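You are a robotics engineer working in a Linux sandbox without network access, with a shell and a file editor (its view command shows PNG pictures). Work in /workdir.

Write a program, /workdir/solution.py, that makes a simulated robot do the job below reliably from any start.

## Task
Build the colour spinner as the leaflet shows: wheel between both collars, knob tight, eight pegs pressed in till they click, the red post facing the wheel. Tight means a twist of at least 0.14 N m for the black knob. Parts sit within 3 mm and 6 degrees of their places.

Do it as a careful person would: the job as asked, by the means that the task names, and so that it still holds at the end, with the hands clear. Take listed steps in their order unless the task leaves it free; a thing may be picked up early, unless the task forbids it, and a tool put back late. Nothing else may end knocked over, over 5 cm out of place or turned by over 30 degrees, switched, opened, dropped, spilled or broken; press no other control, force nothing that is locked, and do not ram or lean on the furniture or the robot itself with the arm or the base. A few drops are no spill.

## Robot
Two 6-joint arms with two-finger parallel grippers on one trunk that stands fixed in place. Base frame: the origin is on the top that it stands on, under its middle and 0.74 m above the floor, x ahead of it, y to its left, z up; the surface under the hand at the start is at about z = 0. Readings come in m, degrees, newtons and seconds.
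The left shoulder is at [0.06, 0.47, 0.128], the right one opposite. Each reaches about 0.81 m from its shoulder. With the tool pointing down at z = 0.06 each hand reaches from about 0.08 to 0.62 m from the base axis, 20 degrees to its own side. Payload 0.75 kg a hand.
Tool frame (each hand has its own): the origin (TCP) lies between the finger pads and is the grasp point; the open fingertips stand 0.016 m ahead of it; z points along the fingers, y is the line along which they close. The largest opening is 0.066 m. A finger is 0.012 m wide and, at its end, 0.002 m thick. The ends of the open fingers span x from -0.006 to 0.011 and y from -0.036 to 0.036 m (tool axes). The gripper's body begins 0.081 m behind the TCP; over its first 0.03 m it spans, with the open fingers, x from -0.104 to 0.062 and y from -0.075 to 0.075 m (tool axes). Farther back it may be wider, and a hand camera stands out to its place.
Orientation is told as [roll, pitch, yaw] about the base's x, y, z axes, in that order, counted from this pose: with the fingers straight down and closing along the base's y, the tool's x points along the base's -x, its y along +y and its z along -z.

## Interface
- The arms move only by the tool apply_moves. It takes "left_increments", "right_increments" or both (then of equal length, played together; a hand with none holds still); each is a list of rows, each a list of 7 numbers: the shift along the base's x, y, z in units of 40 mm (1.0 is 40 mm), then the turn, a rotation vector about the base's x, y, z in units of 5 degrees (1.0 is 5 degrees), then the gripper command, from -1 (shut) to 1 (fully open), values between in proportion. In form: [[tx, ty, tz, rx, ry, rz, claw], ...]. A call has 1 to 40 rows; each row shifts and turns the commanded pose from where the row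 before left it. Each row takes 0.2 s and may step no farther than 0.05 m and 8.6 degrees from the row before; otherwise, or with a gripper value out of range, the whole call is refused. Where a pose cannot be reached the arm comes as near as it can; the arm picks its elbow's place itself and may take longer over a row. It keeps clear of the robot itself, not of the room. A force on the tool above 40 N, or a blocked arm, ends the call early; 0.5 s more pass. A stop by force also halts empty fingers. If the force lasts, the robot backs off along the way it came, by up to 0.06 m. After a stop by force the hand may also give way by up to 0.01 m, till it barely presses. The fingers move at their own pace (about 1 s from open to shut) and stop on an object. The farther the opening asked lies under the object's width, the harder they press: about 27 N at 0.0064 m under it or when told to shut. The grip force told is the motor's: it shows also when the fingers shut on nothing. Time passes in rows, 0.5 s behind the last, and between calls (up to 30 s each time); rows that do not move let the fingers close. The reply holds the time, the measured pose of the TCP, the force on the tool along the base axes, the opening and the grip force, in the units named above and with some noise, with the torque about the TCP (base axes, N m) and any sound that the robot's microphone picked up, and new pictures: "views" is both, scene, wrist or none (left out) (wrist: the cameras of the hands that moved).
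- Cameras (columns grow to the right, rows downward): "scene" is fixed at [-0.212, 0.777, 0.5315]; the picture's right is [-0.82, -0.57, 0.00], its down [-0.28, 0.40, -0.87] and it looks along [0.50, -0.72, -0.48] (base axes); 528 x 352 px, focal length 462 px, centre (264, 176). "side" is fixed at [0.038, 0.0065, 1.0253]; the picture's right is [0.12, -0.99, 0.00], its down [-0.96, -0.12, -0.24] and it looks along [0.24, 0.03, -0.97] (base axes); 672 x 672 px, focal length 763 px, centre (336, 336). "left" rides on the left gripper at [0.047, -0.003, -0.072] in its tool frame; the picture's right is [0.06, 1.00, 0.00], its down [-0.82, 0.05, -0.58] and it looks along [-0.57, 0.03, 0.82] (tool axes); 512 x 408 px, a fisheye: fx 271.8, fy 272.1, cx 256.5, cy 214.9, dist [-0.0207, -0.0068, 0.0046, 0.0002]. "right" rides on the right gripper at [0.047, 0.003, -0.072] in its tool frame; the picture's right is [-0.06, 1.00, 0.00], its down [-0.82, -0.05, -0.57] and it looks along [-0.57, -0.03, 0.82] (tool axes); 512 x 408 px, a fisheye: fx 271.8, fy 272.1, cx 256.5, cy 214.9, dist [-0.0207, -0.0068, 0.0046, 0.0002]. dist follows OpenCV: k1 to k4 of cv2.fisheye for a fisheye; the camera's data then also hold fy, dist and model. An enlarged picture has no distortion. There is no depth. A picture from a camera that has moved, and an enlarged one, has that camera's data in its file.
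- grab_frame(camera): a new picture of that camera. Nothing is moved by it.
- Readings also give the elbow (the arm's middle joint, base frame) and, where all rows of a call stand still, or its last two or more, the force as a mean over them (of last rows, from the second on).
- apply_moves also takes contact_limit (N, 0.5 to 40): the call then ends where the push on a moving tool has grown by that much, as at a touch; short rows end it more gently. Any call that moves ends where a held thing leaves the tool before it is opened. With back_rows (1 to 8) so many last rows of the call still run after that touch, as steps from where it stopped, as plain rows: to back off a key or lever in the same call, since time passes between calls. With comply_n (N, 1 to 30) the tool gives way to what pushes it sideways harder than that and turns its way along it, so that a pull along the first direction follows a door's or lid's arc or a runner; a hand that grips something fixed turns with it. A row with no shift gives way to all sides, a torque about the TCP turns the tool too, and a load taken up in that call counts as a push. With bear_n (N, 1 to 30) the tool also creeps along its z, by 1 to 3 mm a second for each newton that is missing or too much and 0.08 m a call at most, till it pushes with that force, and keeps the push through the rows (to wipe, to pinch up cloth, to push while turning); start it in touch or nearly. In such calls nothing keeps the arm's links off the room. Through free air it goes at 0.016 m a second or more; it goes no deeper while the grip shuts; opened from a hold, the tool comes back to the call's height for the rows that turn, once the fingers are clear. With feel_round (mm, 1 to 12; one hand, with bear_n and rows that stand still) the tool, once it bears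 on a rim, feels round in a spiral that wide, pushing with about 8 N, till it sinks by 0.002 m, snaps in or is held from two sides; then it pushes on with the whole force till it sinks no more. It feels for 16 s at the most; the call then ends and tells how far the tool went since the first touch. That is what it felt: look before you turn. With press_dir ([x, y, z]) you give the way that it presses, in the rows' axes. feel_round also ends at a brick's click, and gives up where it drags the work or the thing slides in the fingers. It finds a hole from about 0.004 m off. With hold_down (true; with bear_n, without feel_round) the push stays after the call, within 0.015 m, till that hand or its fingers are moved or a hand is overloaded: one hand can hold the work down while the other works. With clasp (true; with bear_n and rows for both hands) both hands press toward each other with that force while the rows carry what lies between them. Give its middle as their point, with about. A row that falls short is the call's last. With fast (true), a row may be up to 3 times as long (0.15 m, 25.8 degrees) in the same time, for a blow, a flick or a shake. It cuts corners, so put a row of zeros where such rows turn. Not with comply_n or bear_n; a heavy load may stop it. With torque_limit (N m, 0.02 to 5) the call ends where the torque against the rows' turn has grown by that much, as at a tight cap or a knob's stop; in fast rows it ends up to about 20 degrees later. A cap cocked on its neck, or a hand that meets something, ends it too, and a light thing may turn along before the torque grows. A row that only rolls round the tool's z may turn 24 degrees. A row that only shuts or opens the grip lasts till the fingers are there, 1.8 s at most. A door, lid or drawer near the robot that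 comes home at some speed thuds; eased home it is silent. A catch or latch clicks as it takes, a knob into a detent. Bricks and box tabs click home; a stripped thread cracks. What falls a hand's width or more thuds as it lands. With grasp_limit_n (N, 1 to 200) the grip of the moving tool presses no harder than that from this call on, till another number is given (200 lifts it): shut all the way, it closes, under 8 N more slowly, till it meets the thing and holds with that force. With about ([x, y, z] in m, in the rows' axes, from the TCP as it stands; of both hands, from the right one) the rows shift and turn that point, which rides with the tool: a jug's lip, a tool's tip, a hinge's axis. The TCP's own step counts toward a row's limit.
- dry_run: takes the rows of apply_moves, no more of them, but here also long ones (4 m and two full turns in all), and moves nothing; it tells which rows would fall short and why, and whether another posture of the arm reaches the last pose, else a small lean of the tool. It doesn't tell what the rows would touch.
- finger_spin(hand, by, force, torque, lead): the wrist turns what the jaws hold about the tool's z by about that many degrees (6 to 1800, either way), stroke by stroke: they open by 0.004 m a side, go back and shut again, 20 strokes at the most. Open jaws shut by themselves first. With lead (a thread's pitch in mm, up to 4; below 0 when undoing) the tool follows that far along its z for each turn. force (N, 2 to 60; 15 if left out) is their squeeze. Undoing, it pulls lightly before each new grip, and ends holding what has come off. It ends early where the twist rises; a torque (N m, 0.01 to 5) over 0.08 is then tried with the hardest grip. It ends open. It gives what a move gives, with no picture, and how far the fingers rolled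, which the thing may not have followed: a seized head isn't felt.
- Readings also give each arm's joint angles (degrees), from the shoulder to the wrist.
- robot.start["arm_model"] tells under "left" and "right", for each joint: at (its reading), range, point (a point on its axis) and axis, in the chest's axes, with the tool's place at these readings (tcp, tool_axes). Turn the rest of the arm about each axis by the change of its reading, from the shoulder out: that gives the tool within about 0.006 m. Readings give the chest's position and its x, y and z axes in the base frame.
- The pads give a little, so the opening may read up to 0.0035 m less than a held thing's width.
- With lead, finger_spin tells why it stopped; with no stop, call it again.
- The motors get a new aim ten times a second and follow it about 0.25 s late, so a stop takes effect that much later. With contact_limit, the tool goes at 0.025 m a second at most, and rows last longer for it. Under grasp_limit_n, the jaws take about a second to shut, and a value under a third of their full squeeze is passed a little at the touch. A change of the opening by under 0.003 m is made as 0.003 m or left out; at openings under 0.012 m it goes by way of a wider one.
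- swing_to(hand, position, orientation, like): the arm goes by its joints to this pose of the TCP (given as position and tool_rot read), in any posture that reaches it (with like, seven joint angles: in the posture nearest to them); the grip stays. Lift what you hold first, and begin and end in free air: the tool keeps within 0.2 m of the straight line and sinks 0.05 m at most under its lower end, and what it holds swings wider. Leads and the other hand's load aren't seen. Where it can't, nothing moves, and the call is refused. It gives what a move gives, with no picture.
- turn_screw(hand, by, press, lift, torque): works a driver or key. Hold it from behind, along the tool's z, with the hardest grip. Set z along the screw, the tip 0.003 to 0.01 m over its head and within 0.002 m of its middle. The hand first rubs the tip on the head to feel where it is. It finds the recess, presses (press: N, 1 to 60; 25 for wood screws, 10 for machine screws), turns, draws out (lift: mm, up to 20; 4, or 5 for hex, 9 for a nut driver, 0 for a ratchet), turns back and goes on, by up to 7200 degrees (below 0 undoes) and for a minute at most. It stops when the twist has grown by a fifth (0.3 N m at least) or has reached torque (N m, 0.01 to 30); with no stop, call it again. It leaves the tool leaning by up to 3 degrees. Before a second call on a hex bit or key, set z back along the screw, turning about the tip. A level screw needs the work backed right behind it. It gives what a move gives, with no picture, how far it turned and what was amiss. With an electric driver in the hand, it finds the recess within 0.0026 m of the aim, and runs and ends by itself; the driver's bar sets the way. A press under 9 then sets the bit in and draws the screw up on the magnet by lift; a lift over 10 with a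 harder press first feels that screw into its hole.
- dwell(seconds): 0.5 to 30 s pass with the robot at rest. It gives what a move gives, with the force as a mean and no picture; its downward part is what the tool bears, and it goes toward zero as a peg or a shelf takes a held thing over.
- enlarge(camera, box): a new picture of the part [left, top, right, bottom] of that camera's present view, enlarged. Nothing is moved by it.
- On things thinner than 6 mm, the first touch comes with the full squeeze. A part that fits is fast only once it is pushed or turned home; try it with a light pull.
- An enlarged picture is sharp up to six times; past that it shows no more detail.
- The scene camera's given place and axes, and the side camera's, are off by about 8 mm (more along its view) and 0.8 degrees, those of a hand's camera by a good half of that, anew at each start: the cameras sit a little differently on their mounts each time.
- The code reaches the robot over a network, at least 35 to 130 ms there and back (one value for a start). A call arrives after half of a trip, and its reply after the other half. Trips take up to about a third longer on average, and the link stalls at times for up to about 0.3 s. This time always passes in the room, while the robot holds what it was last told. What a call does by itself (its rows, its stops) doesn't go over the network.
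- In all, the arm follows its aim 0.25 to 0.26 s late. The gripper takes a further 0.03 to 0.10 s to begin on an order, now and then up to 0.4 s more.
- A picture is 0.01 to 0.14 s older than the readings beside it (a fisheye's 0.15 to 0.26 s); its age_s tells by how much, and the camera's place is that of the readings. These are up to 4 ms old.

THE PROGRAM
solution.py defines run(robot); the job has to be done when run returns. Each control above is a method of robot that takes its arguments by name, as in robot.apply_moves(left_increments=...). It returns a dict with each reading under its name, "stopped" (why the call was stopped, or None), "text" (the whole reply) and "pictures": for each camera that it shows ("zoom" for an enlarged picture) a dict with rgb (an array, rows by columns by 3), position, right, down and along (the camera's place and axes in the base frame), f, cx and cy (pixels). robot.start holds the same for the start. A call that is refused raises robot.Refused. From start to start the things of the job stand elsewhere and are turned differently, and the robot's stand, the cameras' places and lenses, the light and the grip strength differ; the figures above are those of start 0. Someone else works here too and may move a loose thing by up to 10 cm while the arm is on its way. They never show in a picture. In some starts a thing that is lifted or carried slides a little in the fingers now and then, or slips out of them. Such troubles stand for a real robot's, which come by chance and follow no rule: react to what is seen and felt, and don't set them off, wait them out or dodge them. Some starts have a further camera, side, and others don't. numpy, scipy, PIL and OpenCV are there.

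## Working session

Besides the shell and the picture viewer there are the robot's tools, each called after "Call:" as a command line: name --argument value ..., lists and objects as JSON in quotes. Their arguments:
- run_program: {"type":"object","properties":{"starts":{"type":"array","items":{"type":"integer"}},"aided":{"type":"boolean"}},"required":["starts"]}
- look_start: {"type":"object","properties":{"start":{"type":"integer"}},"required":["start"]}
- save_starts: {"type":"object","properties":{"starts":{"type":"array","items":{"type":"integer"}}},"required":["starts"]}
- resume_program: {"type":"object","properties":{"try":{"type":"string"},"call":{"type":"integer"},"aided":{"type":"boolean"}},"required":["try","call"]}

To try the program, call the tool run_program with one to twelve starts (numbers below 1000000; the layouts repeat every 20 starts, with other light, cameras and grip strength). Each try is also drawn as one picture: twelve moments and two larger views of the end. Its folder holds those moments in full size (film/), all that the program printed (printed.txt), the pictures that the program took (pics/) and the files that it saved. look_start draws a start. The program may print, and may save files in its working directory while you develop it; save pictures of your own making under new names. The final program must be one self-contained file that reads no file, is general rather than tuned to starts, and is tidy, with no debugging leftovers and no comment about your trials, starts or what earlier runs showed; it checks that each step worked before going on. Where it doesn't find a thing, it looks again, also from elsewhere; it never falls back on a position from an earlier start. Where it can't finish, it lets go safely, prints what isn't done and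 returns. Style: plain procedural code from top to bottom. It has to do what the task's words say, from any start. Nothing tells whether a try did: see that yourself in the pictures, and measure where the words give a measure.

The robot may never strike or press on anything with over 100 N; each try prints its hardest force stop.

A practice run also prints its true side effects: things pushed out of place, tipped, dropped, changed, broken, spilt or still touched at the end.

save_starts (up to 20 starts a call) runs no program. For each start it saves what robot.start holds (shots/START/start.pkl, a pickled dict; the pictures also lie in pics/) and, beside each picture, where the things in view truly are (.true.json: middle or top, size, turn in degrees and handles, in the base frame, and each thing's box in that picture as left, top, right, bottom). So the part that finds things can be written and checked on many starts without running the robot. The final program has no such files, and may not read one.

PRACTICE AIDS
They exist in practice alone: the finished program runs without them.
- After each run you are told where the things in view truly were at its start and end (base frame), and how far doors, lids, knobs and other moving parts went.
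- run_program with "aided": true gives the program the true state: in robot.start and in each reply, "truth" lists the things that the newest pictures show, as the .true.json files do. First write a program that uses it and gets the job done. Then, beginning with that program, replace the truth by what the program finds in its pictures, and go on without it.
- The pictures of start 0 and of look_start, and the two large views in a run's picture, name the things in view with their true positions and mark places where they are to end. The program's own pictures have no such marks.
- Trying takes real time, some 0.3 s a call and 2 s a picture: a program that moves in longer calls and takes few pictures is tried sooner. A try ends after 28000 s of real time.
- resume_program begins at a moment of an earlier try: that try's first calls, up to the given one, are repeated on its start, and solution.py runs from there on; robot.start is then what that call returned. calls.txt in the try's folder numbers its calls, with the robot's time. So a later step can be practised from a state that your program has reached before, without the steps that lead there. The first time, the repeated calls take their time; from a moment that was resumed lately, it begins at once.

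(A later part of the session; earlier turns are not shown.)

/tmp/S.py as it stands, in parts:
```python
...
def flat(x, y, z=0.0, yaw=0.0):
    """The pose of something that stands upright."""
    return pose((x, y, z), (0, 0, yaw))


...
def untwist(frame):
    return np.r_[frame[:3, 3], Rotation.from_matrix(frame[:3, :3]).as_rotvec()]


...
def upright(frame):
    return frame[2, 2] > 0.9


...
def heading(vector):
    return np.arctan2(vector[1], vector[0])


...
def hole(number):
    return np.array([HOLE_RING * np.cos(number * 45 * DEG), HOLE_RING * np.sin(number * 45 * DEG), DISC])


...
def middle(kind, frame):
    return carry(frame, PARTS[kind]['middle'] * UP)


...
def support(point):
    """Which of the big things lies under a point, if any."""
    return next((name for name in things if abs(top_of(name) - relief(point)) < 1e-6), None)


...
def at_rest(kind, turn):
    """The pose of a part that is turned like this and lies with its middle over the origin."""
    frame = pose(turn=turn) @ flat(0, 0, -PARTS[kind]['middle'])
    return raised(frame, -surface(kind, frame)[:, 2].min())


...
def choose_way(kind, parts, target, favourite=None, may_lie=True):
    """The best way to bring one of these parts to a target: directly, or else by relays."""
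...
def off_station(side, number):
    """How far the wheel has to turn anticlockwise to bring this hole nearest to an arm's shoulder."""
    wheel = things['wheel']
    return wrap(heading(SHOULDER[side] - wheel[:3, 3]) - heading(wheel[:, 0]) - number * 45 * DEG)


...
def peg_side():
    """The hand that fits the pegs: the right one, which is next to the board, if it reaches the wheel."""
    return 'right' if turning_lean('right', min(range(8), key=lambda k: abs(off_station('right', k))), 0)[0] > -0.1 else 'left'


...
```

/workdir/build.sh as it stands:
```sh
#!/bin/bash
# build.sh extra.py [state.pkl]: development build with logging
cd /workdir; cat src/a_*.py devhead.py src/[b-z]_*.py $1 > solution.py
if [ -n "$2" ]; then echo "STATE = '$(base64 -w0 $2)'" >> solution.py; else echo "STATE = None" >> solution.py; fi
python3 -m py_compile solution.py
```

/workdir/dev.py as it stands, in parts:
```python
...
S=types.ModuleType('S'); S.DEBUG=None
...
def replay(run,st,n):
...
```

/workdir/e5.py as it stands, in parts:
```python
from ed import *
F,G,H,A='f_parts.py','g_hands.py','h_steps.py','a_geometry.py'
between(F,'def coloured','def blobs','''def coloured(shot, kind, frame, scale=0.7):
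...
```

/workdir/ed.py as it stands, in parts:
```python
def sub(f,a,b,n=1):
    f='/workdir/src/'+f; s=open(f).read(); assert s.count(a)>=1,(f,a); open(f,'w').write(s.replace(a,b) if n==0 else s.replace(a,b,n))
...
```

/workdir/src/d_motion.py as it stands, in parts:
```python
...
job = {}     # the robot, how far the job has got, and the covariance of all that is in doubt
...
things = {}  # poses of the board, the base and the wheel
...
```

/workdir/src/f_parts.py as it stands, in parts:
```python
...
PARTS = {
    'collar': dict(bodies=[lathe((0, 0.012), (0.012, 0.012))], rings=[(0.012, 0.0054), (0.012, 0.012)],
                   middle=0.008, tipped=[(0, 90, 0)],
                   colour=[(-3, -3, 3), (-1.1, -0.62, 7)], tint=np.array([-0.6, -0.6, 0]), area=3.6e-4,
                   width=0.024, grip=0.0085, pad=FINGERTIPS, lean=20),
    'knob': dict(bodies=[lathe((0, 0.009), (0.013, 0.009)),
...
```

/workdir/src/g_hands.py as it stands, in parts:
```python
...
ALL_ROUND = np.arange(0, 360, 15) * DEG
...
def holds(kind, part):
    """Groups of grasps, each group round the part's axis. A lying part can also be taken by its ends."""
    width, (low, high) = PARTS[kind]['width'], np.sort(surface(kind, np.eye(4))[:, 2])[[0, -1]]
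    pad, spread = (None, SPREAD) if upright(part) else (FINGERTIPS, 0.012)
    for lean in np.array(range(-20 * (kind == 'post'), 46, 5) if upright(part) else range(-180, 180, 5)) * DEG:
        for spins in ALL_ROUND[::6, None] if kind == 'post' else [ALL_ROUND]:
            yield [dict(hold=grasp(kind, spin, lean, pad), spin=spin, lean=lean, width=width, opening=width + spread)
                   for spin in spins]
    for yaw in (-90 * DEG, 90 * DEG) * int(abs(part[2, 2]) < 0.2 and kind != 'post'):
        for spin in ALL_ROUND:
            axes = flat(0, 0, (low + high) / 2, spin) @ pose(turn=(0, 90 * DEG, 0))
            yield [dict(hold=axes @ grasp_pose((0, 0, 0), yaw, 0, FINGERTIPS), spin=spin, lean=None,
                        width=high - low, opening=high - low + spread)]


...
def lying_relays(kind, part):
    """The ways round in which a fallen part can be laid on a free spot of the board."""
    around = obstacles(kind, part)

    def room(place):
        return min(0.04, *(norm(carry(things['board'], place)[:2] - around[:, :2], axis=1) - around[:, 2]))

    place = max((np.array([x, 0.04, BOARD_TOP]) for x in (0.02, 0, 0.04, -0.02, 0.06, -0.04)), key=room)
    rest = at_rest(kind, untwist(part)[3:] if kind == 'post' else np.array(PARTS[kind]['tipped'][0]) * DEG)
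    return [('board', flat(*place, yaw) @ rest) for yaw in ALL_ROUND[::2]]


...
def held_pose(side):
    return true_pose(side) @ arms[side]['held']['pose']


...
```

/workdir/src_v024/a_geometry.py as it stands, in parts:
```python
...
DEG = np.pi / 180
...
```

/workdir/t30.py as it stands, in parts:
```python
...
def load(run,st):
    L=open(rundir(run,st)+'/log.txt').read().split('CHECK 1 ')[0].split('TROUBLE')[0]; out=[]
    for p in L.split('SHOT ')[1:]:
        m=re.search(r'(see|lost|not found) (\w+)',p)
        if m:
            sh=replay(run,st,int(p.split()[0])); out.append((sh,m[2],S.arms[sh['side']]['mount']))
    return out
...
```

```bash
cd /workdir; cat fake.py t28.py t36.py; cat drop.py x10.py; cat ed.py; cat dev.py
```

```text
# kinematic stand-in for the robot, to catch plain programming errors
from dev import *
class Fake:
    class Refused(Exception): pass
    def __init__(s): s.n=0; s.start={}; s.rows=0
    def reply(s,text=''):
        r=dict(text=text,stopped=None,clock=s.rows*.2)
        for side,a in S.arms.items():
            q=joints(side,a['command']); sag,fr=slack(q); q=q+sag-a['way']*fr-a['bias']; T=forward(side,q)
            r.update({side+'_position':T[:3,3],side+'_tool_rot':Rotation.from_matrix((T@FINGERS_DOWN)[:3,:3]).as_euler('xyz',degrees=True),side+'_grip_width':max(a['asked'],s.width),side+'_grip_force':0,side+'_joint angles':q/DEG,side+'_contact_force':[0,0,0],side+'_moment':[0,0,0.5]})
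        return r
    def apply_moves(s,**k):
        rows=np.array(k.get('left_increments') or k.get('right_increments')); assert len(rows)<=40 and norm(rows[:,:3],axis=1).max()<=1.25 and norm(rows[:,3:6],axis=1).max()<=1.72; s.rows+=len(rows)+2.5; s.n+=1
        r=s.reply(s.text)
        if 'torque_limit' in k: r['stopped']='torque'
        return r
    def swing_to(s,**k): return s.reply()
    width=0.0115; text='heard: snap'
def setup(run,st,done,quiet=True):
    sh=replay(run,st,1); lens={key: sh[key] for key in ('f', 'fy', 'cx', 'cy', 'dist', 'free')}
    for f in sorted(glob.glob(rundir(run,st)+'/state*.pkl')):
        j,a,t,n=pickle.load(open(f,'rb'))
        if j['done']==done: break
    S.job.update(j,robot=Fake(),bare=set(),left_at=None,snapped=False,loose={k:[] for k in ('collar','knob','peg','post')}); S.arms.update(a); S.things.update(t)
    for a in S.arms.values(): a['lens']=lens
    S.SOUND=lambda r:''; S.TRUTH=lambda *a:0; S.CHECK=print
    S.LOG=lambda *a: None if quiet and a[0].startswith(('  move','  PRESS','  LAND','   hover','   pick')) else print(*a)
    S.look=lambda side,*legs,opening=None: (S.move(side,*legs,opening=opening,rest=3),{'side':side})[1]
    S.follow=lambda *a:True; S.see_held=lambda *a:None; S.refit=lambda shot,kind,part,d:part; S.count_sectors=lambda *a:0; S.unhidden=lambda s,n:s
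    S.visible=lambda s,p:np.ones(1,bool); S.grips=lambda *a:True; S.count_pegs=lambda side:S.locate('wheel',side)
    B=S.things['board']
    W={'peg':[B@flat(*p) for p in PEG_PLACES],'collar':[B@flat(x,0.05,BOARD_TOP) for x in (-0.03,0.024)],'knob':[B@flat(0.082,0.05,BOARD_TOP)],'post':[B@flat(*POST_PLACE,90*DEG)]}
    for k in W: W[k]=[flat(*f[:3,3],heading(f[:,0])) for f in W[k]]
    S.spot=lambda shot,kind,c,h: list(W[kind])
    if not hasattr(S,'pick0'): S.pick0,S.let0=S.pick,S.let_go
    def pick(kind,way):
        if kind in W: W[kind][:]=[f for f in W[kind] if f is not way['part']]
        S.pick0(kind,way)
    def let_go(side,*a):
        h=S.arms[side]['held']
        if h and h['way'].get('relay'): f=S.held_pose(side); W[h['kind']].append(flat(*f[:3,3],heading(f[:,0])))
        S.let0(side,*a)
    S.pick,S.let_go=pick,let_go
    flip=[0]
    def standing(kind,anchor,place,fav=None,leeway=0):
        S.locate(anchor,fav,place); flip[0]^=1; return [] if flip[0] else [1]
    S.standing=standing
    return W
from fake import *
import time
for st in map(int,sys.argv[1:]):
    W=setup(23,st,1); t=time.time(); print('=====',st,S.things['base'][:2,3],heading(S.things['base'][:,0])/DEG)
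    for step in S.STEPS[1:]:
        step[1](*step[2:]); S.job.update(done=S.job['done']+1,left_at=None); print('--',step[0],'%.0f s'%(S.job['robot'].rows*.2),S.job['robot'].n,'cpu %.1f'%(time.time()-t))
    S.clear_hands()
# planning feasibility on all layouts, also with the base moved
from fake import *
import json,time
W=setup(23,1,5)
for a in S.arms.values(): a['error']=np.zeros(12)
def layout(st):
    T={}
    for f in glob.glob(f'shots/{st}/pics/*.true.json'):
        for t in json.load(open(f))['things']: T.setdefault(t['name'],{})[tuple(t['centre'])]=t
    if len(T)<7 or any(n not in T for n in ('peg board','red marker post','black knob','colour wheel','spindle base')) or len(T.get('brass collar',[]))<2:
        for d in sorted(glob.glob(f'runs/*_start{st}/replies.pkl'))[-1:]:
            for r in replies(int(d[5:8]),st)[:12]:
                for t in r[4].get('truth') or []:
                    if t['name'] not in T or t['name']=='brass collar' and len(T[t['name']])<2: T.setdefault(t['name'],{})[tuple(t['centre'])]=t
    g=lambda n: list(T[n].values())
    b=g('peg board')[0]; B=flat(*b['centre'][:2],0,b['yaw']*DEG)
    p=g('red marker post')[0]
    if norm(carry(B,POST_PLACE)[:2]-p['centre'][:2])>0.02: B=B@flat(0,0,0,np.pi)
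    b=g('spindle base')[0]; w=g('colour wheel')[0]
    return B,flat(*b['centre'][:2],0,b['yaw']*DEG),flat(*w['centre'][:2],TRAY_FLOOR),dict(post=[flat(*carry(B,POST_PLACE),p['yaw']*DEG)],knob=[flat(*g('black knob')[0]['centre'][:2],BOARD_TOP)],collar=[flat(*c['centre'][:2],BOARD_TOP) for c in g('brass collar')],peg=[flat(*carry(B,q)) for q in PEG_PLACES])
def plan(st,shift=(0,0),pegs=True):
    B,A,Wh,L=layout(st); A=flat(*shift)@A; S.things.update(board=B,base=A,wheel=Wh); S.job.update(loose=L,mounted=False,pegs=[],bare=set()); out=[]
    def go(kind,anchor,place,fav=None):
        parts=[Wh] if kind=='wheel' else sorted(L[kind],key=lambda f:norm(f[:3,3]-SHOULDER['right']))
        w=S.choose_way(kind,parts,S.things[anchor]@place,fav); out.append((kind,w))
        if kind!='wheel' and 'part' in w:
            L[kind][:]=[f for f in L[kind] if f is not w['part']]
            S.job['bare']|={k for k in range(8) if norm(carry(B,PEG_PLACES[k])-w['part'][:3,3])<.005}
    go('collar','base',S.COLLAR_SEAT); go('wheel','base',S.WHEEL_SEAT); S.job['mounted']=True; S.things['wheel']=flat(*(A@S.WHEEL_SEAT)[:3,3])
    go('collar','wheel',S.TOP_COLLAR_SEAT); go('knob','wheel',S.KNOB_SEAT)
    side=S.peg_side(); c=S.things['wheel'][:3,3]
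    for k in range(8):
        S.things['wheel']=flat(*c,heading(SHOULDER[side]-c)+k*45*DEG); go('peg','wheel',flat(*hole(-k%8)),side); S.job['pegs'].append(-k%8)
    go('post','base',S.POST_SEAT)
    return side,out
def fmt(w): return '--' if w['merit']<-0.1 else '%s%.0f/%.1f%s'%(w['side'][0],w['lean']/DEG,w['merit'],'R'*bool(w['relay']))
if __name__=='__main__':
  for st in range(10,20):
    try: side,out=plan(st)
    except KeyError as e: print(st,'no',e); continue
    pass; print(st,S.things['base'][:2,3],'%4.0f'%(heading(S.things['base'][:,0])/DEG),side[0],*[fmt(w) for k,w in out],flush=True)


class DROPPING(COUNTED):  #DEV
    plan = None  #DEV
    def apply_moves(self, **k):  #DEV
        side = 'left' if 'left_increments' in k else 'right'; call = COUNTED.__getattr__(self, 'apply_moves')  #DEV
        if self.plan is not None and arms[side]['held'] and k[side + '_increments'][0][6] < -0.99 and 'bear_n' not in k:  #DEV
            rows = k[side + '_increments']  #DEV
            if self.plan < len(rows):  #DEV
                n, self.plan = self.plan, None; wide = min(1, 2 * (arms[side]['opening'] + 0.012) / FULL_OPENING - 1)  #DEV
                rows = rows[:n] + [r[:6] + [wide] for r in (rows + [[0] * 7] * 3)[n:n + 3]] + [[0] * 6 + [wide]] * 3 + [[0] * 6 + [-1]] * 4  #DEV
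                while len(rows) > 40: call(**{side + '_increments': rows[:40]}); rows = rows[40:]  #DEV
                r = dict(call(**{side + '_increments': rows})); r['stopped'] = 'DROPPED'  #DEV
                LOG('DROP', arms[side]['held']['kind'], r[side + '_position'], SOUND(r)); return r  #DEV
            self.plan -= len(rows)  #DEV
        return call(**k)  #DEV
def ALLTRUTH(*cameras):  #DEV
    out = []  #DEV
    for c in cameras:  #DEV
        for t in job['robot'].grab_frame(camera=c).get('truth', []):  #DEV
            if not any(t['name'] == o['name'] and norm(np.subtract(t['centre'], o['centre'])) < 0.002 for o in out): out.append(t)  #DEV
    return out  #DEV


class DROPPING(COUNTED):  #DEV
    plan = None  #DEV
    def apply_moves(self, **k):  #DEV
        side = 'left' if 'left_increments' in k else 'right'; call = COUNTED.__getattr__(self, 'apply_moves')  #DEV
        if self.plan is not None and arms[side]['held'] and k[side + '_increments'][0][6] < -0.99 and 'bear_n' not in k:  #DEV
            rows = k[side + '_increments']  #DEV
            if self.plan < len(rows):  #DEV
                n, self.plan = self.plan, None; wide = min(1, 2 * (arms[side]['opening'] + 0.012) / FULL_OPENING - 1)  #DEV
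                rows = rows[:n] + [r[:6] + [wide] for r in (rows + [[0] * 7] * 3)[n:n + 3]] + [[0] * 6 + [wide]] * 3 + [[0] * 6 + [-1]] * 4  #DEV
                while len(rows) > 40: call(**{side + '_increments': rows[:40]}); rows = rows[40:]  #DEV
                r = dict(call(**{side + '_increments': rows})); r['stopped'] = 'DROPPED'  #DEV
                LOG('DROP', arms[side]['held']['kind'], r[side + '_position'], SOUND(r)); return r  #DEV
            self.plan -= len(rows)  #DEV
        return call(**k)  #DEV
def ALLTRUTH(*cameras):  #DEV
    out = []  #DEV
    for c in cameras:  #DEV
        for t in job['robot'].grab_frame(camera=c).get('truth', []):  #DEV
            if not any(t['name'] == o['name'] and norm(np.subtract(t['centre'], o['centre'])) < 0.002 for o in out): out.append(t)  #DEV
    return out  #DEV


def run(robot):
    begin(robot); R = job['robot'] = DROPPING(robot); rng = np.random.default_rng(int(abs(robot.start['left_position'][0]) * 1e6 + robot.start['pictures']['left']['rgb'].sum()))
    for step in STEPS[:3]:
        attempt(*step[1:]); job.update(done=job['done'] + 1, left_at=None)
    log = []
    for kind, anchor, place, height, span in [('collar', 'wheel', TOP_COLLAR_SEAT, 0.03, 60), ('knob', 'wheel', KNOB_SEAT, 0.018, 60)] + [('peg', 'wheel', None, 0.018, 60)] * 8 + [('post', 'base', POST_SEAT, 0.023, 60)]:
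        try:
            recover(); locate('wheel', 'right'); job['left_at'] = None
            if place is None:
                number = min(range(8), key=lambda k: abs(off_station('right', k))); place = flat(*hole(number), number * 45 * DEG)
            before = ALLTRUTH('scene', 'right')
            parts = [p for p in note_parts(locate('board'), kind, things['board'][:3, 3]) if upright(p)]
            way = choose_way(kind, parts, things[anchor] @ place, 'right' if kind == 'peg' else None)
            if way['merit'] < -0.1: continue
            side = way['side']; pick(kind, way); R.plan = int(rng.integers(0, 34)); plan = R.plan
            if way['relay']: anchor, place = way['relay']
            arms[side]['held']['turn'] = putting(kind, side, arms[side]['held']['pose'], things[anchor] @ place)[1]
            for _ in range(5): hover(side, anchor, place, height, 0.001)
        except Trouble as t:
            LOG('TROUBLE', t)
            if R.plan is not None: R.plan = None; attempt(clear_hands); continue
            try:
                recover(); at = job['left_at']; shot = view(rectangle(at * [1, 1, 0], 0.18, 0.22, 6)[0]); n = len(SHOTS)
                after = ALLTRUTH('scene', shot['side']); log.append((kind, plan, at, before, after, n, copy.deepcopy(things)))
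                pickle.dump(log, open('drops.pkl', 'wb'))
            except Trouble as t: LOG('TROUBLE', t)
    FLUSH()
import copy
def sub(f,a,b,n=1):
    f='/workdir/src/'+f; s=open(f).read(); assert s.count(a)>=1,(f,a); open(f,'w').write(s.replace(a,b) if n==0 else s.replace(a,b,n))
def between(f,a,b,new):
    f='/workdir/src/'+f; s=open(f).read(); i=s.index(a); j=s.index(b,i); open(f,'w').write(s[:i]+new+s[j:])
import sys,types,pickle,numpy as np,cv2,glob
from mont import mont
np.set_printoptions(precision=2,suppress=True,linewidth=220)
def source(): return ''.join(open(f).read() for f in sorted(glob.glob('/workdir/src/*.py')))
S=types.ModuleType('S'); S.DEBUG=None
open('/tmp/S.py','w').write(source())
exec(compile(source(),'/tmp/S.py','exec'),S.__dict__)
globals().update({k:v for k,v in S.__dict__.items() if not k.startswith('__')})
def dbg(shot,frame,points,visible,hits): shot.setdefault('marks',[]).append((S.project(shot,S.carry(frame,points)),visible,hits))
S.DEBUG=dbg; S.LOG=print; S.KEEP=lambda *a:0
def drawn(shot,s=2,last=None,gamma=.7):
    im=cv2.resize(np.clip(255*(shot['plain'][:,:,::-1]/200.)**gamma,0,255).astype(np.uint8),None,fx=s,fy=s,interpolation=cv2.INTER_CUBIC)
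    for uv,vis,hit in shot.get('marks',[])[-last if last else 0:]:
        for u,v,h in zip(uv,vis,hit): cv2.circle(im,tuple(int(c) for c in np.clip(((u+.5)*s-.5)*16,-1e5,1e5)),16,(0,255,0) if h else (0,0,255) if v else (255,128,0),-1,cv2.LINE_AA,4)
    return im
def dataset(st,run='006'):
    out,pics,tr=pickle.load(open(f'/workdir/runs/{run}_start{st}/data.pkl','rb')); V=[]
    for h,d,png,r,cmd in pics:
        d=dict(d); d['rgb']=cv2.imdecode(png,1)[:,:,::-1].copy(); d['h']=h; d['r']=r; d['cmd']=cmd; V.append(S.prepared(d))
    return V,tr
def rundir(run,st): return glob.glob(f'/workdir/runs/{int(run):03d}_start{st}')[0]
def getshot(run,st,n):
    d=pickle.load(open(f'{rundir(run,st)}/shot{n:03d}.pkl','rb')); d['rgb']=cv2.imdecode(d['png'],1)[:,:,::-1].copy(); return S.prepared(d)
def replay(run,st,n):
    sh=getshot(run,st,n); side,P,a,t=sh['state']; S.job['doubt']=P; S.arms.clear(); S.arms.update(a); S.things.clear(); S.things.update(t); sh['marks']=[]; S.job.update(sh.get('job',{}))
    arm=a[side]
    if arm['mount'] is None: S.calibrate_fingers(side,sh)
    sh.update(side=side,reading=arm['reading'])
    for patch in S.finger_patches(arm['opening']): S.cover(sh,S.carry(inv(arm['mount']),patch))
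    S.job.setdefault('bare',set()); S.job.setdefault('left_at',None); S.job.setdefault('done',1)
    for k in ('collar','knob','peg','post'): S.job.setdefault('loose',{}).setdefault(k,[])
    return sh
STS=[0,1,2,3,5,6,9,10,13,16]
def replies(run,st):
    f=open(rundir(run,st)+'/replies.pkl','rb'); R=[]
    while True:
        try: R.append(pickle.load(f))
        except EOFError: return R
```

```bash
cd /workdir; python3 - <<'E'
from ed import *
sub('g_hands.py',"for spins in ALL_ROUND[::6, None] if kind == 'post' else [ALL_ROUND]:","for spins in ALL_ROUND[::12 if upright(part) else 6, None] if kind == 'post' else [ALL_ROUND]:")
s=open('fake.py').read()
s=s.replace("left_at=None,snapped=False","left_at=None,upset=False,snapped=False").replace("S.spot=lambda shot,kind,c,h: list(W[kind])","S.spot=lambda shot,kind,c,half=0.17,thorough=False: [f for f in W[kind] if abs(S.middle(kind,f)-c)[:2].max()<half]")
s=s.replace("f=S.held_pose(side); W[h['kind']].append(flat(*f[:3,3],heading(f[:,0])))","f=S.held_pose(side); W[h['kind']].append(flat(*f[:3,3],heading(f[:,0])) if upright(f) else f)")
open('fake.py','w').write(s)
s=open('dev.py').read()
s=s.replace("S.job.setdefault('bare',set());","S.job.setdefault('bare',set()); S.job.setdefault('upset',False);")
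open('dev.py','w').write(s)
E
ls runs | grep -E "^02[34]" | tr '\n' ' '; python3 t28.py 1 2>&1 | cut -c1-200 | tail -70
```

```text
023_start1 023_start10 023_start11 023_start14 023_start17 023_start2 023_start3 023_start4 023_start5 023_start6 023_start7 023_start8 024_start0 024_start12 024_start13 024_start14 024_start15 024_start17 024_start18 024_start19 024_start5 024_start6 024_start7 024_start9 fingers right [ 4.94  2.63 -5.07] 1.0
===== 1 [0.25 0.13] 11.09317084419265
PICK collar right lean 25 spin 180 yaw -269 merit 0.82  [0. 0. 1.]
   putting 0.96
-- the lower collar 39 s 14 cpu 0.5
PICK wheel left lean 0.0 spin 135 yaw -10 merit 0.99  [ 0. -0.  1.]
   putting 0.99
-- the wheel 89 s 33 cpu 1.0
PICK collar right lean 25 spin 180 yaw -269 merit 0.84  [0. 0. 1.]
   putting 0.96
-- the upper collar 125 s 47 cpu 1.6
PICK knob right lean 10 spin 135 yaw 46 merit 0.98 relay [0. 0. 1.]
   putting 0.98
PICK knob left lean 0.0 spin 345 yaw -71 merit 0.98  [0. 0. 1.]
   putting 0.99
STOP torque 
  STROKE 0 [0.5, 0.5] [230.02 135.82  93.55]
-- the knob 205 s 77 cpu 3.3
PICK peg right lean 15 spin 165 yaw 76 merit 0.94  [0. 0. 1.]
   putting 0.94
SNAP [0. 0.]
-- peg 1 241 s 91 cpu 3.7
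TURN right 47.96642627144974 15
PICK peg right lean 15 spin 135 yaw 46 merit 0.97  [0. 0. 1.]
   putting 0.97
SNAP [0. 0.]
-- peg 2 282 s 108 cpu 4.3
TURN right 45.0 15
PICK peg right lean 15 spin 150 yaw 61 merit 0.97  [0. 0. 1.]
   putting 0.97
SNAP [0. 0.]
-- peg 3 322 s 125 cpu 4.8
TURN right 45.0 15
PICK peg right lean 15 spin 150 yaw 61 merit 0.97  [0. 0. 1.]
   putting 0.97
SNAP [0. 0.]
-- peg 4 363 s 142 cpu 5.4
TURN right 45.0 15
PICK peg right lean 15 spin 150 yaw 61 merit 0.97  [0. 0. 1.]
   putting 0.97
SNAP [0. 0.]
-- peg 5 404 s 159 cpu 6.0
TURN right 45.0 15
PICK peg right lean 15 spin 150 yaw 61 merit 0.97  [0. 0. 1.]
   putting 0.97
SNAP [0. 0.]
-- peg 6 444 s 176 cpu 6.6
TURN right 45.0 15
PICK peg right lean 15 spin 165 yaw 76 merit 0.97  [0. 0. 1.]
   putting 0.97
SNAP [0. 0.]
-- peg 7 485 s 193 cpu 7.3
TURN right 45.0 15
PICK peg right lean 20 spin 150 yaw 61 merit 0.96  [0. 0. 1.]
   putting 0.96
SNAP [0. 0.]
-- peg 8 527 s 211 cpu 8.0
PICK post left lean 30 spin 0 yaw 1 merit 0.74  [0. 0. 1.]
   putting 0.74
  POST 8 [ 3.5   7.39 -9.94] [0 0 0]
  POST 14 [  6.21  12.98 -17.11] [0 0 0]
-- the red post 573 s 227 cpu 8.3
```

```bash
cd /workdir; sed -i 's/for st in range(10,20):/for st in range(20):/' t36.py; time python3 t36.py 2>&1 | cut -c1-220 | tail -30
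```

```text
fingers right [ 4.94  2.63 -5.07] 1.0
0 [0.29 0.14]  -93 r r35/0.7 l0/1.0 r35/0.7 r25/0.8R r20/0.8 r20/0.9 r20/0.8 r20/0.9 r20/0.9 r20/0.9 r20/0.9 r20/1.0 r10/0.8
1 [0.25 0.13]   11 r r25/0.8 l0/1.0 r25/0.8 r15/1.0R r10/1.0 r10/1.0 r10/1.0 r15/1.0 r15/1.0 r15/1.0 r15/1.0 r20/1.0 r0/0.8R
2 [0.32 0.13] -157 r r35/0.7 l0/1.0 r35/0.7 r25/0.8R r20/0.8 r20/0.9 r20/0.8 r20/0.9 r20/0.9 r20/0.9 r20/0.9 r20/1.0 r0/0.8R
3 [0.29 0.13] -104 r r35/0.5 l0/1.0 r35/0.7 r25/0.8R r15/0.9 r15/0.9 r15/0.9 r15/1.0 r15/1.0 r15/1.0 r15/1.0 r20/0.9 r10/0.8
4 [0.25 0.14]   21 r r25/0.8 l0/1.0 r25/0.8 r15/1.0R r10/1.0 r10/1.0 r10/1.0 r15/1.0 r15/1.0 r15/1.0 r15/1.0 r20/1.0 r0/0.8R
5 [0.28 0.11]  175 r r25/0.8 l0/0.8 r25/0.8 r15/0.9R r10/1.0 r10/1.0 r10/1.0 r10/1.0 r15/1.0 r15/1.0 r15/1.0 r20/0.9 l-20/0.8
6 [0.24 0.12]  156 r r25/0.8 l0/1.0 r25/0.8 r15/1.0R r10/1.0 r10/1.0 r10/1.0 r15/1.0 r15/1.0 r15/1.0 r15/1.0 r20/1.0 r0/0.8R
7 [0.27 0.13]  -87 r r30/0.8 l0/1.0 r30/0.8 r20/0.9R r15/0.9 r15/0.9 r15/0.9 r15/1.0 r15/1.0 r15/1.0 r15/1.0 r20/0.9 r10/0.8
8 [0.31 0.12] -171 r r30/0.8 l0/1.0 r30/0.8 r20/0.9R r15/0.9 r15/0.9 r15/1.0 r15/1.0 r15/1.0 r15/1.0 r15/1.0 r20/1.0 r0/0.8R
9 [0.31 0.13]  173 r r35/0.7 l0/1.0 r35/0.7 r25/0.8R r15/0.9 r15/0.9 r15/1.0 r15/1.0 r15/1.0 r15/1.0 r15/1.0 r20/1.0 r0/0.8R
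10 [0.26 0.03]  -93 r r10/1.0 l0/1.0 r10/0.9 r0/0.5 r15/0.8 r0/1.0 r5/1.0 r10/1.0 r10/1.0 r10/1.0 r10/1.0 r15/1.0 r0/0.8
11 [0.29 0.14]  159 r r30/0.8 l0/1.0 r30/0.8 r20/0.9R r15/0.9 r15/0.9 r15/1.0 r15/1.0 r15/1.0 r15/1.0 r15/1.0 r20/1.0 r0/0.8R
12 [0.3  0.14]  -88 r r35/0.7 l0/1.0 r40/0.7 r25/0.8R r20/0.8 r20/0.8 r20/0.8 r20/0.9 r20/0.9 r20/0.9 r20/0.9 r20/0.9 r15/0.8
13 [0.29 0.12]  -92 r r30/0.7 l0/1.0 r30/0.8 r20/0.9R r15/0.9 r15/0.9 r15/1.0 r15/1.0 r15/1.0 r15/1.0 r15/1.0 r20/1.0 r5/0.8
14 [0.26 0.03] -166 r r10/1.0 l0/1.0 r20/0.9 r0/0.7 r15/0.8 r0/1.0 r5/1.0 r10/1.0 r10/1.0 r10/1.0 r10/1.0 r15/1.0 r-10/0.8
15 [0.29 0.13]  -96 r r35/0.7 l0/1.0 r35/0.7 r25/0.8R r15/0.9 r15/0.9 r15/1.0 r15/1.0 r15/1.0 r15/1.0 r15/1.0 r20/1.0 r10/0.8
16 [0.25 0.11]  -86 r r25/0.8 l0/1.0 r25/0.8 r15/1.0R r10/1.0 r10/1.0 r10/1.0 r15/1.0 r15/1.0 r15/1.0 r15/1.0 r20/1.0 r0/0.8
17 [0.29 0.13]   72 r r25/0.8 l0/1.0 r25/0.8 r15/1.0R r10/1.0 r10/1.0 r10/1.0 r15/1.0 r15/1.0 r15/1.0 r15/1.0 r20/0.9 l-20/0.4
18 [0.33 0.15]  -92 r r40/0.7 l0/1.0 r40/0.7 r35/0.7R r25/0.8 r25/0.8 r25/0.8 r25/0.8 r25/0.8 r25/0.8 r25/0.8 r25/0.9 r15/0.8
19 [0.31 0.13]    8 r r30/0.8 l0/1.0 r30/0.8 r20/0.9R r15/0.9 r15/0.9 r15/1.0 r15/1.0 r15/1.0 r15/1.0 r15/1.0 r20/1.0 r0/0.8R
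real	1m27.747s
user	1m27.868s
sys	0m0.060s
```

```bash
cd /workdir; cat t42.py t43.py; cat > t47.py <<'E'
# planning for fallen parts
from fake import *
import time
def fmt(w): return '--' if w['merit']<-0.1 else '%s %s/%.1f det %.1f %s'%(w['side'][0],w['lean'] if w['lean'] is None else round(w['lean']/DEG),w['merit'],w['detours'],'' if not w['relay'] else 'R %s %s'%(w['relay'][0],'up' if upright(w['relay'][1]) else 'lying'))
for kind in sys.argv[1:]:
  for st,n,k,frame in pickle.load(open(f'/tmp/found_{kind}.pkl','rb')):
    S.LOG=lambda *a:0
    sh=replay(25,st,n); side=S.peg_side(); c=S.things['wheel'][:3,3]
    number=min(range(8),key=lambda k:abs(S.off_station(side,k)))
    target=S.things['wheel']@(flat(*hole(number)) if k=='peg' else S.KNOB_SEAT if k=='knob' else S.TOP_COLLAR_SEAT)
    t=time.time(); w=S.choose_way(k,[frame],target,side if k=='peg' else None)
    print(st,n,k,(S.middle(k,frame)*1000).round(),frame[:3,2],S.support(S.middle(k,frame)),'|',fmt(w),'%.1fs'%(time.time()-t),flush=True)
E
timeout 560 python3 t47.py knob peg 2>&1 | cut -c1-200 | head -80
```

```text
from dev import *
NAME={'collar':'collar','knob':'knob','peg':'white peg','post':'marker post'}
def drops(run=25):
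    for d in sorted(glob.glob(f'/workdir/runs/{run:03d}_start*/drops.pkl'),key=lambda d:int(d.split('start')[1].split('/')[0])):
        st=int(d.split('start')[1].split('/')[0]); old=[]
        for kind,plan,at,before,after,n,th in pickle.load(open(d,'rb')):
            old+=before
            new=[t for t in after if NAME[kind] in t['name'] and not any(t['name']==o['name'] and norm(np.subtract(t['centre'],o['centre']))<0.005 for o in old)]
            new.sort(key=lambda t:norm(np.subtract(t['centre'],at)[:2])); old+=after
            yield st,kind,plan,at,new[0] if new else None,n,th
if __name__=='__main__':
    from collections import defaultdict
    out=defaultdict(list)
    for st,kind,plan,at,t,n,th in drops():
        S.things.update(th)
        if t is None: out[kind].append(f'{st}/{n}:?'); continue
        c=np.array(t['centre']); under=S.relief(c); sup={0:'T',14:'Bd',24:'Bs'}.get(int(round(under*1000/2)*2),'W') if under>0.003 else 'T'
        if sup=='W' and c[2]<0.04: sup='underW'
        gap=min(np.max(abs(carry(inv(th[k]),c)[:2])-np.array(s)/2) for k,s in (('board',BOARD_SIZE),('base',BASE_SIZE)))
        out[kind].append(f"{st}/{n}:{sup} t{t['tilt']} h{(c[2]-under)*1000:.0f}"+(f" gap{gap*1000:.0f}" if -0.012<gap<0.03 else '')+(f" x{c[0]:.2f}" if c[0]<0.19 else ''))
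    for k,v in out.items(): print(k,' | '.join(v))
from t42 import *
import time
S.DEBUG=None; kinds=sys.argv[1].split(','); bad=[]; good=0; res=[]
for st,kind,plan,at,t,n,th in drops():
    if t is None or kind not in kinds or t['centre'][2]>0.1: continue
    sh=replay(25,st,n); S.LOG=lambda *a:0; S.job['mounted']=True
    c=np.array(t['centre'])
    if not S.visible(sh,c)[0]: bad.append(f'{st}/{n}:unseen'); continue
    out=[]; S.LOG=lambda *a: out.append(a)
    F=S.spot(S.unhidden(sh,'wheel'),kind,c,0.07 if kind=='post' else 0.045,True)
    near=[f for f in F if norm(S.middle(kind,f)-c)<(0.02 if kind=='post' else 0.009)]
    tilt=[np.arccos(f[2,2])/DEG for f in near]
    if near and (abs(tilt[0]-t['tilt'])<15 or kind=='collar' and abs(tilt[0]+t['tilt']-180)<15): good+=1; res.append((st,n,kind,near[0]))
    else: bad.append(f"{st}/{n}:t{t['tilt']} z{c[2]*1000:.0f} "+(f'WRONG{tilt[0]:.0f}' if near else 'none')+str([a[4].split(' ',1)[1] for a in out if norm(a[2]/1000-c)<0.02]))
print(time.process_time(),good,'good;',len(bad),'bad'); print('\n'.join(bad)); pickle.dump(res,open(f'/tmp/found_{kinds[0]}.pkl','wb'))
0 40 knob [286.  50.  40.] [ 0.36 -0.81  0.47] base | r 45/0.8 det 0.1 R wheel up 1.3s
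0 101 post [256.  98.  54.] [-0.44  0.9   0.  ] wheel | r 120/0.5 det 0.2 R board lying 0.9s
1 33 collar [179. 116.  54.] [0. 0. 1.] wheel | l 5/0.9 det 0.0  0.3s
2 101 post [380.  -8.   7.] [0.73 0.69 0.  ] None | r 100/0.7 det 0.2 R board lying 0.3s
3 37 collar [250. 150.  59.] [0.72 0.7  0.  ] wheel | -- 16.4s
6 40 knob [290. -63.  24.] [ 0. -0. -1.] board | -- 15.6s
8 34 collar [347.   5.   8.] [0. 0. 1.] None | l 10/1.0 det 0.0  0.3s
11 35 collar [293. 120.  54.] [0. 0. 1.] wheel | l 10/1.0 det 0.0  0.3s
11 41 knob [306.   9.  16.] [ 0.04 -0.88  0.47] None | r 65/0.6 det 0.2 R board lying 2.3s
11 103 post [350. -55.  21.] [0.26 0.97 0.  ] board | r 85/0.7 det 0.2 R board lying 0.2s
0 48 peg [312.  56.  30.] [-0.54  0.84  0.  ] base | r -105/0.2 det 0.6 R board lying 1.1s
0 54 peg [ 269. -199.   20.] [-0.84 -0.54  0.  ] board | r -95/0.3 det 0.6 R board lying 1.9s
0 60 peg [318.  87.  53.] [0.98 0.18 0.  ] wheel | l 45/0.4 det 0.0  0.1s
0 76 peg [304.  77.  53.] [ 0.89 -0.46  0.  ] wheel | r None/0.3 det 0.6 R board lying 3.4s
0 82 peg [294. -32.  20.] [0.06 1.   0.  ] board | r 95/0.3 det 0.6 R board lying 13.0s
1 46 peg [220.  96.  53.] [0.32 0.95 0.  ] wheel | r 105/0.4 det 0.6 R board lying 1.3s
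1 52 peg [245. -73.  30.] [0. 0. 1.] board | r 10/0.8 det 0.0  0.4s
1 58 peg [273. -81.  20.] [ 0.95 -0.31  0.  ] board | r None/0.3 det 0.6 R board lying 2.3s
1 65 peg [210. -10.   6.] [-0.99  0.11  0.  ] None | r None/0.3 det 0.6 R board lying 2.9s
1 71 peg [231.   7.   6.] [ 0.99 -0.16  0.  ] None | r None/-0.0 det 0.6 R board lying 4.2s
1 77 peg [231.  24.   6.] [1.   0.04 0.  ] None | -- 16.7s
1 83 peg [270.  80.  53.] [ 0.47 -0.88  0.  ] wheel | r -45/0.3 det 0.0  0.1s
1 90 peg [193.  75.  53.] [-0.94  0.33  0.  ] wheel | r 100/0.1 det 0.6 R board lying 6.0s
2 49 peg [312.  70.  53.] [ 0.65 -0.76  0.  ] wheel | r None/0.4 det 0.6 R board lying 1.3s
2 56 peg [270. 141.  53.] [0.71 0.71 0.  ] wheel | r 115/-0.0 det 0.6 R board lying 2.9s
2 63 peg [328.  81.  53.] [ 0.6 -0.8  0. ] wheel | r None/0.3 det 0.6 R board lying 2.2s
2 69 peg [288.  32.  40.] [0. 0. 1.] base | r 25/1.0 det 0.0  0.4s
2 75 peg [279.  -6.   6.] [0.96 0.26 0.  ] None | r None/0.3 det 0.6 R board lying 3.1s
2 82 peg [227.  76.  31.] [0.97 0.23 0.  ] base | r None/0.3 det 0.6 R board lying 4.1s
2 89 peg [300.  88.  53.] [-0.87 -0.5   0.  ] wheel | r 65/0.3 det 0.6 R board lying 4.6s
3 57 peg [360. -86.  21.] [-0.99  0.14  0.  ] board | r None/0.4 det 0.6 R board lying 1.8s
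3 70 peg [277. 128.  53.] [-0.93 -0.36  0.  ] wheel | -- 9.0s
3 76 peg [311. 118.  53.] [-0.98 -0.18  0.  ] wheel | -- 11.9s
3 83 peg [279.  90.  53.] [ 0.99 -0.12  0.  ] wheel | r None/0.4 det 0.6 R board lying 3.5s
3 90 peg [355.  48.  31.] [-0.73  0.68  0.  ] base | -- 15.5s
3 97 peg [314.  94.  53.] [0.01 1.   0.  ] wheel | r 115/0.4 det 0.6 R board lying 4.6s
6 46 peg [258.  47.  53.] [0.85 0.52 0.  ] wheel | l 45/0.3 det 0.0  0.1s
6 54 peg [261.  42.  53.] [0.81 0.59 0.  ] wheel | l 45/0.3 det 0.0  0.1s
6 61 peg [262.  73.  53.] [0.45 0.89 0.  ] wheel | r 105/0.4 det 0.6 R board lying 2.6s
6 74 peg [248.  52.  53.] [ 0.92 -0.4   0.  ] wheel | r None/0.4 det 0.6 R board lying 1.0s
6 82 peg [161. -78.   6.] [-0.66 -0.75  0.  ] None | r None/0.4 det 0.6 R board lying 2.4s
6 90 peg [207.   1.   6.] [0.82 0.57 0.  ] None | r None/0.4 det 0.6 R board lying 2.5s
6 98 peg [186.  31.   6.] [0.86 0.52 0.  ] None | -- 19.3s
10 56 peg [ 225. -318.   20.] [-0.07 -1.    0.  ] board | r None/0.3 det 0.6 R board lying 1.1s
10 62 peg [235. -11.  53.] [0.99 0.15 0.  ] wheel | r None/0.3 det 0.6 R board lying 1.3s
10 69 peg [238. -19.  53.] [0.99 0.16 0.  ] wheel | r None/0.3 det 0.6 R board lying 0.9s
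10 76 peg [221. -14.  53.] [ 0.64 -0.77  0.  ] wheel | r 45/0.3 det 0.0  0.1s
10 90 peg [257. -13.  53.] [0.1 1.  0. ] wheel | r 85/0.3 det 0.6 R board lying 1.8s
10 96 peg [ 301. -187.   20.] [-0.97 -0.24  0.  ] board | r 75/0.3 det 0.6 R board lying 2.3s
11 47 peg [257.   5.  16.] [0. 0. 1.] None | r 25/0.8 det 0.0  0.4s
11 62 peg [273.  52.   6.] [0.06 1.   0.  ] None | r 100/-0.1 det 0.6 R board lying 8.8s
11 69 peg [231.  13.   6.] [-0.13 -0.99  0.  ] None | r -90/-0.0 det 0.6 R board lying 11.7s
11 76 peg [248.  16.   6.] [-0.34 -0.94  0.  ] None | r None/-0.1 det 0.6 R board lying 13.5s
11 83 peg [282. 138.  53.] [0.21 0.98 0.  ] wheel | r 120/-0.1 det 0.6 R board lying 10.9s
11 96 peg [260.  68.   6.] [0.95 0.32 0.  ] None | r None/-0.0 det 0.6 R board lying 16.6s
```

```bash
cd /workdir; python3 - <<'E'
from ed import *
sub('g_hands.py',"""    rest = at_rest(kind, untwist(part)[3:] if kind == 'post' else np.array(PARTS[kind]['tipped'][0]) * DEG)
    return [('board', flat(*place, yaw) @ rest) for yaw in ALL_ROUND[::2]]
""","""    turns = [untwist(part)[3:]] if kind == 'post' else [np.array(turn) * DEG for turn in PARTS[kind]['tipped'] if turn[1] % 180]
    return [('board', flat(*place, yaw) @ at_rest(kind, turn)) for turn in turns for yaw in ALL_ROUND[::2]]
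""")
E
timeout 300 python3 t47.py knob 2>&1 | grep knob | cut -c1-200; ./build.sh ""
```

```text
0 40 knob [286.  50.  40.] [ 0.36 -0.81  0.47] base | r 45/0.8 det 0.1 R wheel up 1.4s
6 40 knob [290. -63.  24.] [ 0. -0. -1.] board | -- 31.3s
11 41 knob [306.   9.  16.] [ 0.04 -0.88  0.47] None | r 65/0.6 det 0.2 R board lying 2.5s
```

```bash
cd /workdir; python3 - <<'E'
from ed import *
sub('g_hands.py',"""    turns = [untwist(part)[3:]] if kind == 'post' else [np.array(turn) * DEG for turn in PARTS[kind]['tipped'] if turn[1] % 180]
    return [('board', flat(*place, yaw) @ at_rest(kind, turn)) for turn in turns for yaw in ALL_ROUND[::2]]
""","""    rest = at_rest(kind, untwist(part)[3:] if kind == 'post' else np.array(PARTS[kind]['tipped'][0]) * DEG)
    return [('board', flat(*place, yaw) @ rest) for yaw in ALL_ROUND[::2]]
""")
E
./build.sh ""
```

```text
(no output)
```

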